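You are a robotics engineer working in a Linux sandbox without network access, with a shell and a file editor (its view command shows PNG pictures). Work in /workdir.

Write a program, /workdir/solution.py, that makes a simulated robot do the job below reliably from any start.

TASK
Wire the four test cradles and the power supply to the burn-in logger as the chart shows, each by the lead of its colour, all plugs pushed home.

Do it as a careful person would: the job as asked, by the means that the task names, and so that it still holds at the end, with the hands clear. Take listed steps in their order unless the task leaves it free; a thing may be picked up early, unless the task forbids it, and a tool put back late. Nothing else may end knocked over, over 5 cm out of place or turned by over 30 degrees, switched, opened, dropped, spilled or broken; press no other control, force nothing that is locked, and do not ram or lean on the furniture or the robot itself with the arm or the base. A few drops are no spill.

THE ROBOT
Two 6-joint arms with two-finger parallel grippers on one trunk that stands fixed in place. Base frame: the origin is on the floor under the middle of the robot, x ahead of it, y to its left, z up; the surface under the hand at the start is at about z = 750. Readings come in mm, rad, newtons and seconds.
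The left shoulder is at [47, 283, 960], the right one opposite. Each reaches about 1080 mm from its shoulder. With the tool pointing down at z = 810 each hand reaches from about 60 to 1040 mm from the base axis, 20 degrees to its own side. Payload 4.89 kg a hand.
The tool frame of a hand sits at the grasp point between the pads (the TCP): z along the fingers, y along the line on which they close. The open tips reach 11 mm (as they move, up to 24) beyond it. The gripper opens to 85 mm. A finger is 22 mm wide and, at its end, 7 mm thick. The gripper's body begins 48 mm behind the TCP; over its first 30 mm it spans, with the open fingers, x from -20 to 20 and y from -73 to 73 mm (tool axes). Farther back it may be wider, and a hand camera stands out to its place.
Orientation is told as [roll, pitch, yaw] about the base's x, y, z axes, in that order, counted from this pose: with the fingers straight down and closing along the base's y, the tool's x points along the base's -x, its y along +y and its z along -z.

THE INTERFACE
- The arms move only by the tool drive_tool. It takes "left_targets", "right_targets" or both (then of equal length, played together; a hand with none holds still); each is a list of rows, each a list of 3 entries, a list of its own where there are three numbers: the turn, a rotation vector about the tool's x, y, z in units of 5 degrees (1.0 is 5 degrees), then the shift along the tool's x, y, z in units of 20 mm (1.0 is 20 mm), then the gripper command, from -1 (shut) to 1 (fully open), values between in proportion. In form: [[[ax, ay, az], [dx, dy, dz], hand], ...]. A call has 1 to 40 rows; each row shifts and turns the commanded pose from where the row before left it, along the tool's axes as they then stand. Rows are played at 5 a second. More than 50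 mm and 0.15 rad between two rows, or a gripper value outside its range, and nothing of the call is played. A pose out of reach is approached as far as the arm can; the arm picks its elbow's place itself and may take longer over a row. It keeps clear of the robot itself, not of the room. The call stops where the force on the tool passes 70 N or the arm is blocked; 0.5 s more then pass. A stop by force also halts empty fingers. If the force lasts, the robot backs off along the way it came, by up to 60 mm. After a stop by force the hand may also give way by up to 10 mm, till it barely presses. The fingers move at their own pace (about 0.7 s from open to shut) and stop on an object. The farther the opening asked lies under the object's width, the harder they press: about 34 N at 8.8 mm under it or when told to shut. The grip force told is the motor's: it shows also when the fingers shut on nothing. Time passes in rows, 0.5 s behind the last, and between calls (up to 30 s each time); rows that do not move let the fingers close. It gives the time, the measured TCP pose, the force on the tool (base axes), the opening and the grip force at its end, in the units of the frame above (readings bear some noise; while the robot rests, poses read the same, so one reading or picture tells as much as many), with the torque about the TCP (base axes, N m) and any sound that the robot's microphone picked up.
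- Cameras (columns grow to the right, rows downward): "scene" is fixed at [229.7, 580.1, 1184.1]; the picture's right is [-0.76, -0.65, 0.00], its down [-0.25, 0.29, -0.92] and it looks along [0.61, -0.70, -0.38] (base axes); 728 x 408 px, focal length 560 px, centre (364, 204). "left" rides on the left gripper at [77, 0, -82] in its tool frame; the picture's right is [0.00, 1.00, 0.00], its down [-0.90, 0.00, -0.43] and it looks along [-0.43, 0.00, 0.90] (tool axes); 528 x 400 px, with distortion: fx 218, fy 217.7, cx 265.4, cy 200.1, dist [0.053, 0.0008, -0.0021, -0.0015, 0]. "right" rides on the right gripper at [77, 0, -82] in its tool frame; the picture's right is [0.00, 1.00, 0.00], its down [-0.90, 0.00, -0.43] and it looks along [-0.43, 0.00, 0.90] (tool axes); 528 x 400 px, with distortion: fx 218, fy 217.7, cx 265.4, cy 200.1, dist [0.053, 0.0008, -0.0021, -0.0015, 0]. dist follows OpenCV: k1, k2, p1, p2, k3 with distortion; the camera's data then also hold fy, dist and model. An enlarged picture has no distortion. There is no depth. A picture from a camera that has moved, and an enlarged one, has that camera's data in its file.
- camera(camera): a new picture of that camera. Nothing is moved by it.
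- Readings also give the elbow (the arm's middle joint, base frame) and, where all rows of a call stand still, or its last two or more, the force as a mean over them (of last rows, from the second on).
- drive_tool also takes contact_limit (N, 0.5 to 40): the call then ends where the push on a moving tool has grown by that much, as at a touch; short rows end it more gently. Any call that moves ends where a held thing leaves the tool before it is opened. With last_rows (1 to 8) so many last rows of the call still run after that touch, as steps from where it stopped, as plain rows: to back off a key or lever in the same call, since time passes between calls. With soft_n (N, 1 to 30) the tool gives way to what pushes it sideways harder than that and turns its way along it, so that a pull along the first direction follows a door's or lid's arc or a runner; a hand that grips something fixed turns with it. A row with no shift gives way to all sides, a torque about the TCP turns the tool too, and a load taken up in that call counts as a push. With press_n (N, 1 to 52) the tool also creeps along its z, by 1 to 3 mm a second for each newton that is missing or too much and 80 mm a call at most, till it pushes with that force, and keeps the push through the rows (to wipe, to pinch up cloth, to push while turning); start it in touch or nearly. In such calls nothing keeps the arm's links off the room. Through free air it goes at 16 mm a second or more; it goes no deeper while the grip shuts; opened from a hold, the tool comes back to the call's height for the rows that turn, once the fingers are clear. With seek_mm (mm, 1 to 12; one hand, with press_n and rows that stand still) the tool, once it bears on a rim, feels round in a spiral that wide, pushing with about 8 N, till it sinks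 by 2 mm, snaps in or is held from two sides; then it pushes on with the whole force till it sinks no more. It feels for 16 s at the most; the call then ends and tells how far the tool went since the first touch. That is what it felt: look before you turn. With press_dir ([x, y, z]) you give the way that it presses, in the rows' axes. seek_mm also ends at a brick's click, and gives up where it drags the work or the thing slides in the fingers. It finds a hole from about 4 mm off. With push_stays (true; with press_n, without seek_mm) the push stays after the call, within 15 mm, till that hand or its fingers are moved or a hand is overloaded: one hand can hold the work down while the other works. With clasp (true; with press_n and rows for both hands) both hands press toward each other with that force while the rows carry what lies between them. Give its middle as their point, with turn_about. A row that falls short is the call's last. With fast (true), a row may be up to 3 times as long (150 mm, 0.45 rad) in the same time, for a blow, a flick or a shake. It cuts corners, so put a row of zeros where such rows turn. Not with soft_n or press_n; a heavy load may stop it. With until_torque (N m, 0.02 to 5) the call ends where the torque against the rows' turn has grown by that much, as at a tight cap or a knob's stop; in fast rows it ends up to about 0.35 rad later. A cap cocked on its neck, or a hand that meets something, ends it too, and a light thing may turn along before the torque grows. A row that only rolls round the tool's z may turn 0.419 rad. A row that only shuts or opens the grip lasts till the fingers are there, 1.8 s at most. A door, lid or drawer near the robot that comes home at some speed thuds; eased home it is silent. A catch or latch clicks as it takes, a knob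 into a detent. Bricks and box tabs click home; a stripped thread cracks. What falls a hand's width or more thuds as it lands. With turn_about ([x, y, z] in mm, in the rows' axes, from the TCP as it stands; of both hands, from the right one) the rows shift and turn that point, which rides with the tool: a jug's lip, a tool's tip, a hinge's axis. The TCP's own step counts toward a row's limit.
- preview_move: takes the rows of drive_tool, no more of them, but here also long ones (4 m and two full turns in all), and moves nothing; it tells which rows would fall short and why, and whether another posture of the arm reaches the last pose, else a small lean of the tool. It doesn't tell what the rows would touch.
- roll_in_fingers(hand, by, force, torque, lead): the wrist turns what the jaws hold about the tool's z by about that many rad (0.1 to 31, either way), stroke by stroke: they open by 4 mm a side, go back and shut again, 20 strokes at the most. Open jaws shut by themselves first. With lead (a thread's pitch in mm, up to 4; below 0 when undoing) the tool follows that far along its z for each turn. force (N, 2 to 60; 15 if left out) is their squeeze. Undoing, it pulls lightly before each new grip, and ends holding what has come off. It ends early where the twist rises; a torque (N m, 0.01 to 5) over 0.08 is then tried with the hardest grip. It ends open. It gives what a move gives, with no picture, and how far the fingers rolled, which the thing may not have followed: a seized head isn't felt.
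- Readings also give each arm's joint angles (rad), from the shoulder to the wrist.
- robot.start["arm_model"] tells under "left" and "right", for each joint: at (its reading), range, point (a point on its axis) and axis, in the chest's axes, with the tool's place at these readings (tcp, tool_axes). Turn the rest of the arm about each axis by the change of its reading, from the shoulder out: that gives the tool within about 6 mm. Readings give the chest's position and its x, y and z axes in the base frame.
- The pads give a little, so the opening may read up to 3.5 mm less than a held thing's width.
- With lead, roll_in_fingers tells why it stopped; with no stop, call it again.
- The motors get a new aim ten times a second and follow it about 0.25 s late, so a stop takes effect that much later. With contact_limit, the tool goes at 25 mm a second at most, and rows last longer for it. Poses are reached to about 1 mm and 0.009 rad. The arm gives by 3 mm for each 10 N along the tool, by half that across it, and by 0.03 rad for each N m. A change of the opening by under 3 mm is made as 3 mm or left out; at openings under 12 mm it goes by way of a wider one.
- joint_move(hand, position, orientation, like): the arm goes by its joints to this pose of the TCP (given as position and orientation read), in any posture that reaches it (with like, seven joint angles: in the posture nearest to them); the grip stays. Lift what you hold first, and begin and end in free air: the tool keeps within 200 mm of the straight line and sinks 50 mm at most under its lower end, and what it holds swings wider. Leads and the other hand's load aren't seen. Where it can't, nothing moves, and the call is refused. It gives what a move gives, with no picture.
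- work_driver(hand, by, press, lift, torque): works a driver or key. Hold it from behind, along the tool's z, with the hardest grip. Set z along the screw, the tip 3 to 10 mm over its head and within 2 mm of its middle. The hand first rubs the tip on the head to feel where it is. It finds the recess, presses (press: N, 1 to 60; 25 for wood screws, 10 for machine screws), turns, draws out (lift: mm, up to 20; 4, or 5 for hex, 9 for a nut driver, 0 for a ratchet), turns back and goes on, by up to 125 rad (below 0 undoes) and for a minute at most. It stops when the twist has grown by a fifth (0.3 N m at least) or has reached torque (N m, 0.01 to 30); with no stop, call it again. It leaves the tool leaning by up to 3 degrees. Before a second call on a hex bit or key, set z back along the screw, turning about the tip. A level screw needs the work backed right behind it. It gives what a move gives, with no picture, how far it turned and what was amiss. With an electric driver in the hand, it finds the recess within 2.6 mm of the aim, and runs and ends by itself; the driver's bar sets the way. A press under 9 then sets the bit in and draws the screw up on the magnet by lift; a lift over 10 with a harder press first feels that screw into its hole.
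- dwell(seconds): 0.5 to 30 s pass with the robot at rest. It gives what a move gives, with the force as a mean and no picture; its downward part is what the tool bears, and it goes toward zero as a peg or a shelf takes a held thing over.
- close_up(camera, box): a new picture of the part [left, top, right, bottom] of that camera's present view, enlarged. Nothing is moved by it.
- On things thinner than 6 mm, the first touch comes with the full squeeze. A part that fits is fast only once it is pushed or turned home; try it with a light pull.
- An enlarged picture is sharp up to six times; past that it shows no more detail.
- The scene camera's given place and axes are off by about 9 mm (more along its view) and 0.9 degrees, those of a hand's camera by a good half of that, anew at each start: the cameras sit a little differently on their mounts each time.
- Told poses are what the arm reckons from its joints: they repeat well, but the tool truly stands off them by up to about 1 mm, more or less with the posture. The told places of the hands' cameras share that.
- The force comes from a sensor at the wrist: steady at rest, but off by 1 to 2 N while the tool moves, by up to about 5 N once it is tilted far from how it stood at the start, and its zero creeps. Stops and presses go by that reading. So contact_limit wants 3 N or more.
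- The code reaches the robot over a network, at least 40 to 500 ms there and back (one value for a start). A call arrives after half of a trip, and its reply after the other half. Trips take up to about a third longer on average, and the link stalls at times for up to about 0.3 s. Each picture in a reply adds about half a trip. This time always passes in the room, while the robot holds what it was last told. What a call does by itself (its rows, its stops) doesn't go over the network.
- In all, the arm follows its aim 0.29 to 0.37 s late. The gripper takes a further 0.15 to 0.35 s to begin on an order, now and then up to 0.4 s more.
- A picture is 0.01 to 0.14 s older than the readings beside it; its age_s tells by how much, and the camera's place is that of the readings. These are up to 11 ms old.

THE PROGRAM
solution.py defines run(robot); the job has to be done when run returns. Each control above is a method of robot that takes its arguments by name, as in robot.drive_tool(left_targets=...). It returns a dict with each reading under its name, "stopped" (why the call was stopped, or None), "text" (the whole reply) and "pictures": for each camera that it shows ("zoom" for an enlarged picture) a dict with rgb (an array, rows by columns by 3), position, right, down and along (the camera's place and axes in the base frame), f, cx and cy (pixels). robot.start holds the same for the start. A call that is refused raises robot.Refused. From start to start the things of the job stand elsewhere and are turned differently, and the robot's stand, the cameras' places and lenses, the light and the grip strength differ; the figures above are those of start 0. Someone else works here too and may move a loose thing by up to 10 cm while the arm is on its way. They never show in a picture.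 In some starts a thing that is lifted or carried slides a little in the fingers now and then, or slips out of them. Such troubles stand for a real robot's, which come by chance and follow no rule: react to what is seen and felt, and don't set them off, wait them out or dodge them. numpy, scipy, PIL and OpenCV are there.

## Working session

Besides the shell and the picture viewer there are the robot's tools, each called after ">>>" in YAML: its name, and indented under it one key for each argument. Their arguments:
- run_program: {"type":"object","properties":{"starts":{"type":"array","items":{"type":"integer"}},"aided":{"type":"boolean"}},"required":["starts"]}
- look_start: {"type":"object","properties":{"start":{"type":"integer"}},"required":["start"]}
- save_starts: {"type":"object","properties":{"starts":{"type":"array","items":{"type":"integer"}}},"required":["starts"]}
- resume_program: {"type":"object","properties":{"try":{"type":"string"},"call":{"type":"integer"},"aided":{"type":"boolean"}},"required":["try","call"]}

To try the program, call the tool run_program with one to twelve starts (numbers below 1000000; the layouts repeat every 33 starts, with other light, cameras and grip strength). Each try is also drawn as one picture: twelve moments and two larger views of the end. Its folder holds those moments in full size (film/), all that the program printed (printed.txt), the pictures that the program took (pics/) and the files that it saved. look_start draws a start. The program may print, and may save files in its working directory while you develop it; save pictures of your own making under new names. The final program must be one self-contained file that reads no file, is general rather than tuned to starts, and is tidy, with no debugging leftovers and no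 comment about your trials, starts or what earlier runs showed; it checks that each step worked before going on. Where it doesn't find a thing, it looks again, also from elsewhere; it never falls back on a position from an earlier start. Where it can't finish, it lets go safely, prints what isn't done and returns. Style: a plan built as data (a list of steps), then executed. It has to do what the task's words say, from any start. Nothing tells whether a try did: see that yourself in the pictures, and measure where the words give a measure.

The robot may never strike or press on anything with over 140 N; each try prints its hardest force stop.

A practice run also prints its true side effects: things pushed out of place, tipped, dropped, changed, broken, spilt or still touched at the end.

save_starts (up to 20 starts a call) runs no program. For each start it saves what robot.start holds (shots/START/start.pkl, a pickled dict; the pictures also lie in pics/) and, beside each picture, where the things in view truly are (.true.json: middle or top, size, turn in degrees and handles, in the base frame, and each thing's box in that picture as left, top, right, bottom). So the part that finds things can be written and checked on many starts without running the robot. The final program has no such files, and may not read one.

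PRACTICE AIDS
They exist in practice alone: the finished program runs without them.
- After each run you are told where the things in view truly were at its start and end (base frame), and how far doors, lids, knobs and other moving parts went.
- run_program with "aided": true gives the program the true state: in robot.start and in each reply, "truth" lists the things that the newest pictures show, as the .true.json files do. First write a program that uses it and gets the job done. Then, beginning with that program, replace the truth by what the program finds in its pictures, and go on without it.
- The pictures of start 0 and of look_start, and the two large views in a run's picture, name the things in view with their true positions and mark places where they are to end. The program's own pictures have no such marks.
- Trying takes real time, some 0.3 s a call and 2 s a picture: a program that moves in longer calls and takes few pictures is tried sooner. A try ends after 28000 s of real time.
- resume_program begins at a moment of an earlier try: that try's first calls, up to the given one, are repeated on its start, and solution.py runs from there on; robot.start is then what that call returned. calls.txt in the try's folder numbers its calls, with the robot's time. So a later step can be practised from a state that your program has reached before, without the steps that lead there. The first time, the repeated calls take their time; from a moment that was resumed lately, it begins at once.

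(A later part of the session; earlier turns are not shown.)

```bash
cd /workdir && wc -l src/*.py dev/hooks.py && cat src/10_core.py src/20_calib.py
```

```text
  267 src/10_core.py
  105 src/20_calib.py
  243 src/30_bench.py
  183 src/40_row.py
   82 src/50_grips.py
   94 src/60_held.py
   67 src/65_plan.py
  547 src/70_job.py
  101 dev/hooks.py
 1689 total
"""Wire the four test cradles and the power supply to the burn-in logger.

The hand cameras are first calibrated against the fingers they ride with. They then find the
sockets, read the chart and map the leads, and from that a list of steps is built. Each step takes
one plug, measures how it sits in the fingers and pushes it into its socket until it snaps home. A
plug that cannot be taken or carried as it lies is first moved to a free spot.

Lengths are in mm and angles in degrees; places are in the base frame unless a name says otherwise.
"""
import functools
import itertools
import math
from collections import Counter, defaultdict, namedtuple

import cv2
import numpy as np
from scipy.ndimage import distance_transform_edt, gaussian_filter, map_coordinates, maximum_filter
from scipy.optimize import least_squares, linear_sum_assignment
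from scipy.spatial.transform import Rotation
from scipy.stats import theilslopes

BENCH_Z = 750.0
SIDES = {"left": 1, "right": -1}


class Trouble(Exception):
    """A step that did not work out."""


# ---------------------------------------------------------------------------------------- geometry

TOOL_DOWN = np.diag([-1.0, 1.0, -1.0])
UP = np.array([0.0, 0.0, 1.0])


def turn(roll=0.0, pitch=0.0, yaw=0.0):
    return Rotation.from_euler("xyz", [roll, pitch, yaw], degrees=True).as_matrix()


def heading(yaw):
    return np.array([math.cos(math.radians(yaw)), math.sin(math.radians(yaw))])


def bearing(vector):
    return math.degrees(math.atan2(vector[1], vector[0]))


def wrap(angle):
    return (angle + 180.0) % 360.0 - 180.0


def grid(xs, ys):
    """All pairs of xs and ys, as rows."""
    return np.stack(np.meshgrid(xs, ys, indexing="ij"), -1).reshape(-1, 2)


class Pose:
    """A place of the tool, with its roll, pitch and yaw counted from fingers straight down."""

    def __init__(self, at, roll=0.0, pitch=0.0, yaw=0.0):
        self.at = np.array(at, float)
        self.angles = np.array([roll, pitch, yaw], float)
        self.axes = turn(roll, pitch, yaw) @ TOOL_DOWN

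    @classmethod
    def putting(cls, tool_point, at, roll=0.0, pitch=0.0, yaw=0.0):
        """The pose that brings a point of the tool frame to a place."""
        return cls(at - turn(roll, pitch, yaw) @ TOOL_DOWN @ tool_point, roll, pitch, yaw)

    def shifted(self, by):
        return Pose(self.at + by, *self.angles)

    def world(self, tool_points):
        return self.at + np.asarray(tool_points) @ self.axes.T


class Shot:
    """An undistorted picture with the place and axes (right, down, along) of its camera."""

    def __init__(self, picture, eye, axes):
        self.rgb = np.asarray(picture["rgb"], np.float32)
        self.f = picture["f"]
        self.centre = np.array([picture["cx"], picture["cy"]])
        self.eye, self.axes = eye, axes

    def project(self, points):
        seen = (points - self.eye) @ self.axes
        return self.f * seen[..., :2] / np.maximum(seen[..., 2:], 1.0) + self.centre

    def ray(self, pixel):
        return self.axes @ np.append((pixel - self.centre) / self.f, 1.0)

    def shows(self, pixels):
        return ((pixels >= 1) & (pixels <= np.array(self.rgb.shape[1::-1]) - 2)).all(-1)

    def clear_of_fingers(self, points):
        seen = (points - self.eye) @ self.axes
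        return seen[..., 1] < 0.13 * seen[..., 2]

    def rectified(self, points, smooth=False):
        """The colours at a 2-D array of points, and which of them lie in the picture."""
        pixels = self.project(points).astype(np.float32)
        rgb = self.rgb
        if smooth:
            rgb = cv2.GaussianBlur(rgb, (0, 0), 0.3 * self.f / (self.eye[2] - BENCH_Z))
        return cv2.remap(rgb, pixels, None, cv2.INTER_LINEAR, borderMode=cv2.BORDER_REPLICATE), self.shows(pixels)


# ------------------------------------------------------------------------------------------- robot

CAMERA_EYE = np.array([77.0, 0.0, -82.3])
CAMERA_AXES = np.array([[0.0, 1.0, 0.0], [-0.90283, 0.0, -0.43], [-0.43, 0.0, 0.90283]]).T
FULL_GAP = 85.0


def finger_length(gap):
    """How far the finger tips stand beyond the TCP."""
    return math.sqrt(56.9 ** 2 - (gap / 2 - 5.87) ** 2) - 32.6


class Hand:
    """One arm with its gripper and camera."""

    def __init__(self, rig, name):
        self.rig, self.name, self.side = rig, name, SIDES[name]
        self.aim = self.pose
        self.asked_gap = FULL_GAP
        self.idle_force = self.force
        self.eye, self.eye_axes = CAMERA_EYE, CAMERA_AXES
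        self.lens = rig.robot.start["pictures"][name]
        model = rig.robot.start["arm_model"][name]
        joints = np.array(model["point"]) + rig.reading["chest position"]
        hinge = np.array(model["axis"][1])
        tool = np.array(model["tcp"]) + rig.reading["chest position"]
        self.shoulder = joints[0]
        self.sideways = hinge @ (tool - joints[0])
        self.length = sum(np.linalg.norm(np.cross(joints[k] - joints[j], hinge))
                          for j, k in ((1, 3), (3, 4)))
        self.wrist_link = abs((joints[6] - joints[5]) @ model["axis"][5])
        self.wrist_back = abs((tool - joints[5]) @ model["axis"][6])

    @property
    def pose(self):
        reading = self.rig.reading
        return Pose(reading[self.name + "_position"], *np.degrees(reading[self.name + "_orientation"]))

    @property
    def gap(self):
        return self.rig.reading[self.name + "_finger_gap"]

    @property
    def force(self):
        return np.array(self.rig.reading[self.name + "_wrist_force"])

    def spare_reach(self, pose):
        """By how much the arm could stretch beyond this pose; negative if it cannot take it."""
        wrist = pose.at - self.wrist_back * pose.axes[:, 2] - self.shoulder
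        swing = bearing(wrist) - math.degrees(math.asin(self.sideways / math.hypot(*wrist[:2])))
        if abs(pose.angles[2] - swing) > 165:
            return -100.0
        hinge = np.append(heading(swing + 90), 0.0)
        link = np.cross(pose.axes[:, 2], hinge)
        forearm_end = wrist - self.sideways * hinge - self.wrist_link * link / np.linalg.norm(link)
        return self.length - np.linalg.norm(forearm_end)

    def wrist_yaw(self, at, yaw):
        """That turn of a heading which lies within the wrist's range at this place."""
        swing = bearing(at[:2] - self.shoulder[:2]) + self.side * 9
        return swing + wrap(yaw - swing)

    def rows(self, start, goal, count):
        """So many rows that lead straight from one pose to another."""
        poses = [Pose(start.at + share * (goal.at - start.at), *(start.angles + share * (goal.angles - start.angles)))
                 for share in np.linspace(0, 1, count + 1)]
        return [[(Rotation.from_matrix(at.axes.T @ then.axes).as_rotvec(degrees=True) / 5).tolist(),
                 (at.axes.T @ (then.at - at.at) / 20).tolist(), self.grip_command()]
                for at, then in zip(poses, poses[1:])]

    def grip_command(self):
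        return float(2 * self.asked_gap / FULL_GAP - 1)

    def still(self, count):
        return [[[0.0] * 3, [0.0] * 3, self.grip_command()] for _ in range(count)]

    def move(self, *way, step=45.0, **options):
        """Go through the poses; tells whether the move ran to its end."""
        return self.rig.move(*({self: pose} for pose in way), step=step, **options)

    def grip(self, gap):
        self.asked_gap = gap
        self.rig.drive({self: self.still(2)})

    def picture(self, box):
        """An enlarged picture of a box of the camera's view."""
        height, width = self.lens["rgb"].shape[:2]
        box = np.clip(np.round(box), 0, [width, height, width, height]).astype(int)
        if min(box[2:] - box[:2]) < 20:
            raise Trouble("the place is out of the camera's view")
        return self.rig.call("close_up", camera=self.name, box=box.tolist())["pictures"]["zoom"]

    def shot(self, box):
        picture, pose = self.picture(box), self.pose
        return Shot(picture, pose.world(self.eye), pose.axes @ self.eye_axes)

    def look(self, points):
        """A shot that frames these points."""
        pose = self.pose
        seen = (np.asarray(points) - pose.world(self.eye)) @ pose.axes @ self.eye_axes
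        seen = seen[:, :2] / seen[:, 2:]
        seen *= 1 + self.lens["dist"][0] * (seen ** 2).sum(1, keepdims=True)
        pixels = self.lens["f"] * seen + [self.lens["cx"], self.lens["cy"]]
        return self.shot(np.concatenate([pixels.min(0), pixels.max(0)]))


class Rig:
    """The robot, its newest readings and the sounds that it has heard."""

    def __init__(self, robot):
        self.robot = robot
        self.reading = dict(robot.start)
        self.sounds = []
        self.hands = [Hand(self, name) for name in SIDES]

    def other(self, hand):
        return self.hands[hand is self.hands[0]]

    def call(self, control, **arguments):
        reply = getattr(self.robot, control)(**arguments)
        self.reading.update(reply)
        self.sounds += [line for line in reply["text"].splitlines() if line.startswith("heard")]
        return reply

    def drive(self, rows, **options):
        """Play rows for one hand or both; tells whether all of them were played."""
        for first in range(0, max(map(len, rows.values())), 40):
            part = {hand.name + "_targets": own[first:first + 40] for hand, own in rows.items()}
            if self.call("drive_tool", **part, **options)["stopped"]:
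                for hand in rows:
                    hand.aim = hand.pose
                return False
        return True

    def move(self, *stages, step=45.0, **options):
        """Lead one hand or both in step through stages, each of which gives their poses.

        Tells whether they arrived. Their aims are kept close to what the arms read.
        """
        rows, starts = defaultdict(list), {hand: hand.aim for hand in stages[0]}
        for goals in stages:
            count = max(max(np.linalg.norm(goal.at - starts[hand].at) / step,
                            np.linalg.norm(goal.angles - starts[hand].angles) / 7.5, 1) for hand, goal in goals.items())
            for hand, goal in goals.items():
                rows[hand] += hand.rows(starts[hand], goal, math.ceil(count))
            starts = goals
        if not self.drive(rows, **options):
            return False
        arrived = True
        for hand, goal in stages[-1].items():
            pose = hand.pose
            if np.linalg.norm(pose.at - goal.at) > 4:
                hand.aim, arrived = pose, False
            else:
                hand.aim = Pose(goal.at + 0.4 * (pose.at - goal.at),
                                *(goal.angles + 0.4 * wrap(pose.angles - goal.angles)))
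        return arrived


# ------------------------------------------------------------------------------- camera calibration

# Edges of a finger pad: both ends as (x, y beyond the inner face, z behind the tip), the way out of
# the pad's face, and whether the picture grows brighter (1), darker (-1) or either (0) that way.
PAD_EDGES = [
    ((11.0, 1.47, 5.0), (11.0, 1.47, 34.0), (0, -1, 0), -1),
    ((11.0, 6.53, 12.0), (11.0, 6.53, 28.0), (0, 1, 0), -1),
    ((11.0, 2.5, 37.19), (11.0, 5.5, 37.19), (0, 0, -1), -1),
    ((11.0, 1.0, 3.15), (11.0, 5.5, 3.15), (0, 0, 1), 0),
    ((5.0, -0.15, 0.0), (-5.0, -0.15, 0.0), (0, 0, 1), 1),
    ((-10.65, -0.15, 6.0), (-10.65, -0.15, 33.0), (-1, 0, 0), 1),
]


class PadOutline:
    """Points along the edges of both pads, to be matched with one picture of them."""

    def __init__(self, picture, gap):
        self.shot = Shot(picture, CAMERA_EYE, CAMERA_AXES)
        self.grey = gaussian_filter(self.shot.rgb.mean(2), 1.0)
        rows = []
        for side, (first, last, out, sign) in itertools.product((1, -1), PAD_EDGES):
            mirror = np.array([1, side, 1])
            ends = (np.array([first, last]) * [1, 1, -1] + [0, gap / 2, finger_length(gap)]) * mirror
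            rows += [(*point, *(ends[1] - ends[0]) / 20, *out * mirror, sign)
                     for point in np.linspace(*ends, 12)]
        self.points, self.along, self.out, self.sign = np.split(np.array(rows), [3, 6, 9], 1)

    def pixels(self, mount, points):
        self.shot.eye, self.shot.axes = mounted(mount)
        return self.shot.project(points)

    def normals(self, mount):
        at = self.pixels(mount, self.points)
        normal = (self.pixels(mount, self.points + self.along) - at)[:, ::-1] * [1, -1]
        normal /= np.linalg.norm(normal, axis=1, keepdims=True)
        outward = self.pixels(mount, self.points + self.out) - at
        return at, normal * np.sign((normal * outward).sum(1, keepdims=True))

    def contrast(self, shifts):
        """How well the outline lies on edges of the picture for each shift of the camera."""
        _, normal = self.normals(np.zeros(6))
        light = np.log(self.grey + 10)
        slope = np.dstack([gaussian_filter(light, 2.0, order=order) for order in ((0, 1), (1, 0))])
        at = self.pixels(np.zeros(6), self.points - shifts[:, None]).astype(np.float32)
        rise = (cv2.remap(slope, at, None, cv2.INTER_LINEAR) * normal).sum(2)
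        sign = self.sign.ravel()
        return np.clip(np.where(sign == 0, abs(rise), rise * sign), -0.05, 0.06).sum(1)

    def match(self, mount, reach):
        """Find the edge next to each point; gives the distances to them as a function of the mount."""
        at, normal = self.normals(mount)
        offsets = np.arange(-reach - 1, reach + 1.01, 0.5)
        line = at[:, None] + normal[:, None] * offsets[:, None]
        profile = map_coordinates(self.grey, [line[..., 1], line[..., 0]], order=1, mode="nearest")
        rise = profile[:, 2:] - profile[:, :-2]
        rise = np.where(self.sign == 0, abs(rise), rise * self.sign)
        best = 1 + rise[:, 1:-1].argmax(1)
        before, peak, after = (rise[np.arange(len(at)), best + k] for k in (-1, 0, 1))
        fine = np.clip(0.5 * (before - after) / np.minimum(before - 2 * peak + after, -1e-6), -1, 1)
        edge = at + normal * (offsets[best + 1] + 0.5 * fine)[:, None]
        found = (peak > 2.5) & self.shot.shows(at)
        return lambda trial: ((self.pixels(trial, self.points) - edge) * normal).sum(1)[found]


def mounted(mount):
    """The camera's place and axes in the tool frame for a shift (mm) and a turn (degrees)."""
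    return CAMERA_EYE + mount[:3], CAMERA_AXES @ Rotation.from_rotvec(mount[3:], degrees=True).as_matrix()


def fit_mount(outlines):
    """The camera's mount that fits the pads best, and the share of their points that it explains."""
    across = np.arange(-11.0, 11.1)
    shifts = np.array(list(itertools.product(across, across, np.arange(-24.0, 24.1, 2.0)))) @ CAMERA_AXES.T
    mount = np.append(shifts[sum(outline.contrast(shifts) for outline in outlines).argmax()], np.zeros(3))
    for reach in (7, 4, 2.5):
        matches = [outline.match(mount, reach) for outline in outlines]
        fit = least_squares(lambda trial: np.concatenate([match(trial) for match in matches]),
                            mount, loss="cauchy", f_scale=0.5, max_nfev=15)
        mount = fit.x
    return mount, (abs(fit.fun) < 0.7).sum() / sum(len(outline.points) for outline in outlines)


def calibrate_cameras(rig):
    """Find how each camera sits on its hand, with the fingers held against a plain background."""
    waiting = list(rig.hands)
    for x, y, pitch in ((450, 350, 22), (430, 300, 32), (520, 300, 5), (480, 240, 15)):
        outlines = {hand: [] for hand in waiting}
        for gap, box in ((FULL_GAP, (75, 170, 455, 400)), (45.0, (135, 185, 395, 380))):
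            for hand in waiting:
                hand.asked_gap = gap
            rig.move({hand: Pose([x, hand.side * y, 1020], pitch=pitch) for hand in waiting})
            rig.drive({hand: hand.still(4) for hand in waiting})
            for hand in waiting:
                outlines[hand].append(PadOutline(hand.picture(box), hand.gap))
        for hand, views in outlines.items():
            mount, share = fit_mount(views)
            if share > 0.6 and np.linalg.norm(mount[3:]) < 2.5:
                hand.eye, hand.eye_axes = mounted(mount)
                waiting.remove(hand)
        if not waiting:
            return
    raise Trouble("the hand cameras could not be calibrated")
```

```bash
cd /workdir && cat src/65_plan.py dev/hooks.py sm.py
```

```text
# ---------------------------------------------------------------------------------------- the plan

# The steps: lay a lead out straight in a lane, and push one of its plugs home in a socket.
LayOut = namedtuple("LayOut", "colour lane")
PlugIn = namedtuple("PlugIn", "colour socket")

LANE_DEPTHS = (236.0, 190.0, 140.0)
LAID_SPAN = CORD_LENGTH - 6


class Lane:
    """A place for a straight lead, at a depth before the boxes, on the left or the right of their row."""

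    def __init__(self, face, middle, depth, side):
        self.depth, self.side = depth, side
        self.centre = np.array([face - depth, middle + 26 + side * 252])
        self.line = self.centre + np.linspace([0, -240], [0, 240], 97)

    def laid(self, plug, end):
        """A plug as it lies at the left (1) or right (-1) end of the lane."""
        return plug._replace(at=self.centre + [0, end * (LAID_SPAN / 2 + RELIEF + plug.kind.length)], yaw=90.0 * end)


def lane_misfit(lane, sockets, middle):
    """Leads belong on the side of their sockets, and the longer their loop will be, the farther from the boxes."""
    first, second = (socket.at[1] for socket in sockets)
    loop = (CORD_LENGTH - 0.6 * abs(first - second)) / 2
    shallow = (LANE_DEPTHS[0] - lane.depth) / 100
    return 3 * (lane.side * ((first + second) / 2 - middle) < 0) + shallow ** 2 * (loop - 95) / 10


def hindrance(bench, line, other):
    """How much a lead that is still to be moved gets in the way of lifting this one."""
    if line is None or other is None:
        return 5.0 * (line is None)
    crowded = ramp(-distances(line[[4, -5]], other), -40, -8).sum()
    return 20 * ramp(bench.covered(line, other).sum(), 0.3, 1.0) + bench.covered(line, other).sum() / 5 + crowded


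def make_plan(bench, lines, wiring, middle):
    """The list of steps.

    A lead that is plugged in would come to lie over the loose ones and catch them. So all are first
    sorted into lanes beyond the reach of the loops, those on top before those beneath, and then
    plugged in from the nearest lane to the farthest. Each one's inner end goes first, which draws
    the other end along instead of pushing it over.
    """
    lanes = [Lane(bench.face, middle, depth, side) for depth in LANE_DEPTHS for side in SIDES.values()]
    misfit = {colour: np.array([lane_misfit(lane, sockets, middle) for lane in lanes]) for colour, sockets in wiring.items()}
    blocks = {colour: np.array([10 * ramp(-distances(lane.line, line).min(), -28, -6) ** 2 for lane in lanes])
              for colour, line in lines.items()}
    hindered = {(first, later): hindrance(bench, lines.get(first), lines.get(later))
                for first, later in itertools.permutations(wiring, 2)}

    def sorting(order):
        costs = np.array([misfit[colour] + sum(blocks.get(later, 0) for later in order[k + 1:])
                          for k, colour in enumerate(order)])
        rows, columns = linear_sum_assignment(costs)
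        cost = costs[rows, columns].sum() + sum(hindered[pair] for pair in itertools.combinations(order, 2))
        return cost, [LayOut(colour, lanes[k]) for colour, k in zip(order, columns)]

    _, steps = min(map(sorting, itertools.permutations(wiring)), key=lambda entry: entry[0])
    return steps + [PlugIn(colour, socket)
                    for colour, lane in sorted(steps, key=lambda step: (step.lane.depth, step.lane.side))
                    for socket in sorted(wiring[colour], key=lambda socket: lane.side * socket.at[1])]



# ===== development hooks =====
import pickle, time, sys, traceback
np.set_printoptions(precision=2, suppress=True, linewidth=170)
T0 = time.time(); CALLS = [0]; TAG = ['']; EXTRA = {}
def log(*a):
    with open('log.txt', 'a') as f: print(*a, file=f)
_call = Rig.call
def call(self, control, **k):
    r = _call(self, control, **k); CALLS[0] += 1
    if control == 'drive_tool':
        for h in SIDES:
            if h + '_targets' in k:
                log('  #%d %.1f' % (CALLS[0], r['clock']), h[0], len(k[h + '_targets']), r[h + '_position'], np.degrees(r[h + '_orientation']).round(1), 'F', r[h + '_wrist_force'], 'gap', r[h + '_finger_gap'], r[h + '_grasp_force'], {a: b for a, b in k.items() if 'targets' not in a and a != 'press_dir'} or '', (r['stopped'] or '')[:75], [l[:150] for l in r['text'].split('\n') if not l.startswith(('left_', 'right_', 'chest', 'clock', 'stopped', 'left joints', 'right joints'))] or '')
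    elif 'heard' in r['text']: log('  #%d' % CALLS[0], control, [l for l in r['text'].split('\n') if 'heard' in l])
    return r
Rig.call = call
_picture = Hand.picture
def picture(self, box):
    p = _picture(self, box); f = sys._getframe(1)
    while f.f_code.co_name in ('look', 'shot', 'picture', '<listcomp>', 'look_down', 'g'): f = f.f_back
    name = 'p%03d_%s_%s' % (CALLS[0], TAG[0] or f.f_code.co_name, self.name[0])
    pose = self.pose
    d = dict(f=p['f'], cx=p['cx'], cy=p['cy'], png=cv2.imencode('.png', p['rgb'])[1], eye=self.eye, eye_axes=self.eye_axes, at=pose.at, angles=pose.angles, gap=self.gap, hand=self.name, truth=self.rig.reading.get('truth'), **EXTRA)
    pickle.dump(d, open(name + '.pk', 'wb')); log('  pic', name)
    return p
Hand.picture = picture
def traced(name, show=lambda r: r):
    f = globals()[name]
    def g(*a, **k):
        t = time.process_time(); r = f(*a, **k); log('>', name, show(r), '(%.1fs)' % (time.process_time() - t)); return r
    globals()[name] = g
traced('fit_mount')

def ptxt(p): return '%s-%s(%.0f,%.0f,%.0f|%.2f%s)' % (p.kind.name[0], p.colour, *p.at, p.yaw, p.fit, ' EDGE' * (p.width != p.kind.width))
def gtxt(g): return g and '%s %s w%.0f open%.1f %s %s h%.0f cost %.1f' % (g.hand.name, 'FIRM' if g.firm else 'shift', g.width, g.opening, g.pose.at.round(1), g.pose.angles.round(0), g.height, g.cost)
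def wrapm(name, before=None, after=None):
    f = getattr(Job, name); top = name in ('lay_out', 'plug_in')
    def g(self, *a, **k):
        if before: before(self, *a, **k)
        t = time.process_time()
        try: r = f(self, *a, **k)
        except Trouble as e:
            if top or name in ('find_sockets', 'read_wiring'): log('!!! %s: %s' % ('do' if top else name, e))
            raise
        except Exception as e:
            if not top: raise
            log('BUG', traceback.format_exc()); log('!!! do: BUG %s' % type(e).__name__); raise Trouble('bug')
        if after: after(self, r, time.process_time() - t, *a, **k)
        return r
    setattr(Job, name, g)
SHOW = {'red': (0, 0, 255), 'yellow': (0, 255, 255), 'blue': (255, 80, 0), 'white': (255, 255, 255), 'black': (0, 200, 0), 'blend': (160, 0, 160)}
def savemap(job, name, plugs, grips=()):
    b = job.bench; im = np.clip(sum(b.likeness[c][..., None] * SHOW[c] for c in SHOW) + b.top[..., None] * 35., 0, 255).astype('u1')
    for p in plugs:
        k = p.kind; P = placed([[0, k.width / 2], [-k.length, k.width / 2], [-k.length, -k.width / 2], [0, -k.width / 2], [k.shell + 4, 0]], p.at, p.yaw) - b.corner
        cv2.polylines(im, [np.round(P[:, ::-1] * 16).astype('i4')], True, (255, 0, 255), 1, cv2.LINE_AA, 4)
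    for grip in grips:
        for s in (1, -1):
            P = grip.pose.world([[x, s * (grip.opening / 2 + y), finger_length(grip.width)] for x, y in ((-11, 0), (11, 0), (11, 7), (-11, 7))])[:, :2] - b.corner
            cv2.polylines(im, [np.round(P[:, ::-1] * 16).astype('i4')], True, (255, 255, 0), 1, cv2.LINE_AA, 4)
    cv2.imwrite('m%03d_%s.png' % (CALLS[0], name), im[::-1, ::-1])
def _sv(j, r, t, *a, **k):
    log('> survey (%.1fs)' % t, ' '.join(ptxt(p) for p in j.plugs.values()), 'seated', len(j.seated), ' '.join(SEEN)); SEEN.clear(); savemap(j, 'survey', j.plugs.values())
wrapm('survey', after=_sv)
SEEN = []
_sc = seated_contrast
def seated_contrast(shot, colour, socket):
    r = _sc(shot, colour, socket); SEEN.append('%s%s%.2f' % (colour[:3], socket.kind.name[0], r))
    if r <= 0.2: log('> UNSEEN', SEEN[-1])
    return r
def _do(j, step, n):
    head = '=== #%d t=%.0f real=%.0f step %s ' % (CALLS[0], j.rig.reading['clock'], time.time() - T0, step.colour)
    if isinstance(step, LayOut): log(head + 'lay y=%.0f depth %.0f' % (step.lane.centre[1], step.lane.depth))
    else: log(head + '%s y=%.0f' % (step.socket.kind.name, step.socket.at[1])); EXTRA.update(colour=step.colour, kind=step.socket.kind.name, socket=step.socket.at, face=j.face)
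wrapm('plug_in', before=_do, after=lambda j, r, t, end, n: log('> do', end in j.seated))
wrapm('lay_out', before=_do)
for n in ('topple', 'put_down'): wrapm(n, after=lambda j, r, t, *a, n=n: log('> ' + n, r, [h.gap for h in j.rig.hands]))
wrapm('find', before=lambda j, *ends: all(e in j.plugs for e in ends) or log('> search'))
def _take(j, grips):
    for end, g in grips.items(): log('> grip', gtxt(g))
    savemap(j, 'grip', [j.plugs[e] for e in grips], list(grips.values()))
wrapm('take', before=_take)
wrapm('close_on', after=lambda j, r, t, g, p: log('> took %.1f' % g.hand.gap, r.front.round(1)))
wrapm('look_closely', after=lambda j, r, t, ends: [log('> close', ptxt(j.plugs[e])) for e in ends.values()])
wrapm('best_grip', after=lambda j, r, t, *a: log('> best (%.1fs)' % t, gtxt(r)))
wrapm('free_spot', after=lambda j, r, t, g, e, pull: log('> spot (%.1fs)' % t, r.at.round(0), r.angles.round(0), 'pull %.0f' % pull))
wrapm('find_sockets', after=lambda j, r, t: log('> sockets', ' '.join(s.kind.name[0] + ''.join('%s%s' % (h.name[0], p.round(1)) for h, p in s.places.items()) for s in j.sockets)))
wrapm('read_wiring', after=lambda j, r, t: log('> wiring', {c: [j.sockets.index(s) for s in e] for c, e in j.wiring.items()}))
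wrapm('push_home', before=lambda j, h, p, hold, s: log('> push', hold.front.round(2), round(hold.pitch, 1)), after=lambda j, r, t, h, p, hold, s: log('> pushed', r, 'front at', (h.pose.world(hold.front) - s.place(h)).round(1)))
traced('make_plan', lambda plan: ' '.join('%s>%s%.0f' % (s.colour, 'RL'[s.lane.side > 0], s.lane.depth) for s in plan[:5]))
_measure = seen_hold
def seen_hold(hand, plug, hold):
    EXTRA.update(hold=(hold.front, hold.pitch)); TAG[0] = 'measure_hold'; r = _measure(hand, plug, hold); TAG[0] = ''
    log('> hold', hold.front.round(1), round(hold.pitch, 1), '->', r.front.round(1), round(r.pitch, 1)); return r
_run = run
def run(robot):
    try: _run(robot)
    except Exception:
        log(traceback.format_exc()); print(traceback.format_exc()[-300:])
    log('END t=? real=%.0f' % (time.time() - T0))
import sys,re,glob
# one token for each attempt. lay: K=(styles)   plug: Kl+ ; s shift, c cord, F firm without success
SH={'the fingers missed the plug':'MISS','the fingers caught more than the plug':'MORE','the fingers met something on their way down':'MET','the plug was held back':'HELD','the plug slipped out':'SLIP','there is no room for the fingers':'NOROOM','the plug is not where it was':'GONE','a plug was not found':'NOTFOUND','there is no free spot for the plug':'NOSPOT','an arm was held up on its way':'ARM'}
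for run in sorted(sum((glob.glob(a) for a in sys.argv[1:]),[]),key=lambda r:(r[:8],int(r.split('start')[1]))):
    out=[]; cur=None; end=''
    for l in open(run+'/log.txt'):
        m=re.match(r'=== #(\d+) .* step (\w+) (\w+) y=(\S+)',l)
        if m:
            cur=dict(n=m[1],who={'black':'K','red':'R','blue':'B','yellow':'Y','white':'W'}[m[2]]+('=' if m[3]=='lay' else m[3][0] if m[3]!='round' else 'lr'[float(m[4])<150]),how='',res='',x='',sty=''); out.append(cur)
        elif l.startswith('END'): end=l.split()[-1]
        elif l.startswith('Traceback'): out.append(dict(n='',who='CRASH',how='',res='x',x='',sty=''))
        elif l.startswith('!!!') and not l.startswith('!!! do'): out.append(dict(n='',who=l.strip(),how='',res='x',x='',sty=''))
        elif cur is None: continue
        elif l.startswith('> grip'):
            m=re.search(r'\[\s*(\S+)[^\[]*\] h(\d) cost (\S+)',l)
            if cur['who'][1]!='=': cur['how']='F' if 'FIRM' in l else 'c' if ' w4 ' in l else 's'
            cur['sty']+=('r%d'%abs(float(m[1])) if abs(float(m[1]))>1 else '')+('^' if m[2]!='0' else '')+('!' if float(m[3])>21.9 else '')
        elif l.startswith('> took'): cur['gap']=l.split()[2]
        elif l.startswith('> topple'): cur['x']+='T' if 'True' in l else 't'
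        elif l.startswith('> put_down') and cur['who'][1]=='=': cur['x']+='D'
        elif l.startswith('> search'): cur['x']+='S'
        elif l.startswith('> UNSEEN'): cur['x']+='U'
        elif l.startswith('> hold'): cur['x']+='h'
        elif l.startswith('> pushed False'): cur['res']='NOTIN'
        elif l.startswith('> do True'): cur['how']='+'
        elif l.startswith('> do False') and cur['how']=='F': cur['how']='F('+cur.get('gap','')+')'
        elif 'leant' in l and 'LEANT' not in cur['x']: cur['x']+='LEANT'
        elif l.startswith('> close') and 'EDGE' in l: cur['x']+='e'
        elif 'seek_mm' in l: cur['x']+='~'
        elif 'pop' in l and 'heard' in l: cur['x']+='POP'
        elif 'thud' in l and 'heard' in l: cur['x']+='THUD'
        elif l.startswith('!!! do'):
            t=l[8:].strip()
            for k,v in SH.items(): t=t.replace(k,v)
            cur['res']=t.replace(' ','')
    st=int(run.split('start')[1])
    print('%d(%d) %d/10:'%(st,st%33,sum(c['how']=='+' for c in out)),' '.join(c['who']+c['how']+c['sty']+c['x']+(':'+c['res'] if c['res'] else '')+('#'+c['n'] if c['res'] or c['x'] or c['how'] not in ('+','') else '') for c in out),end)
```

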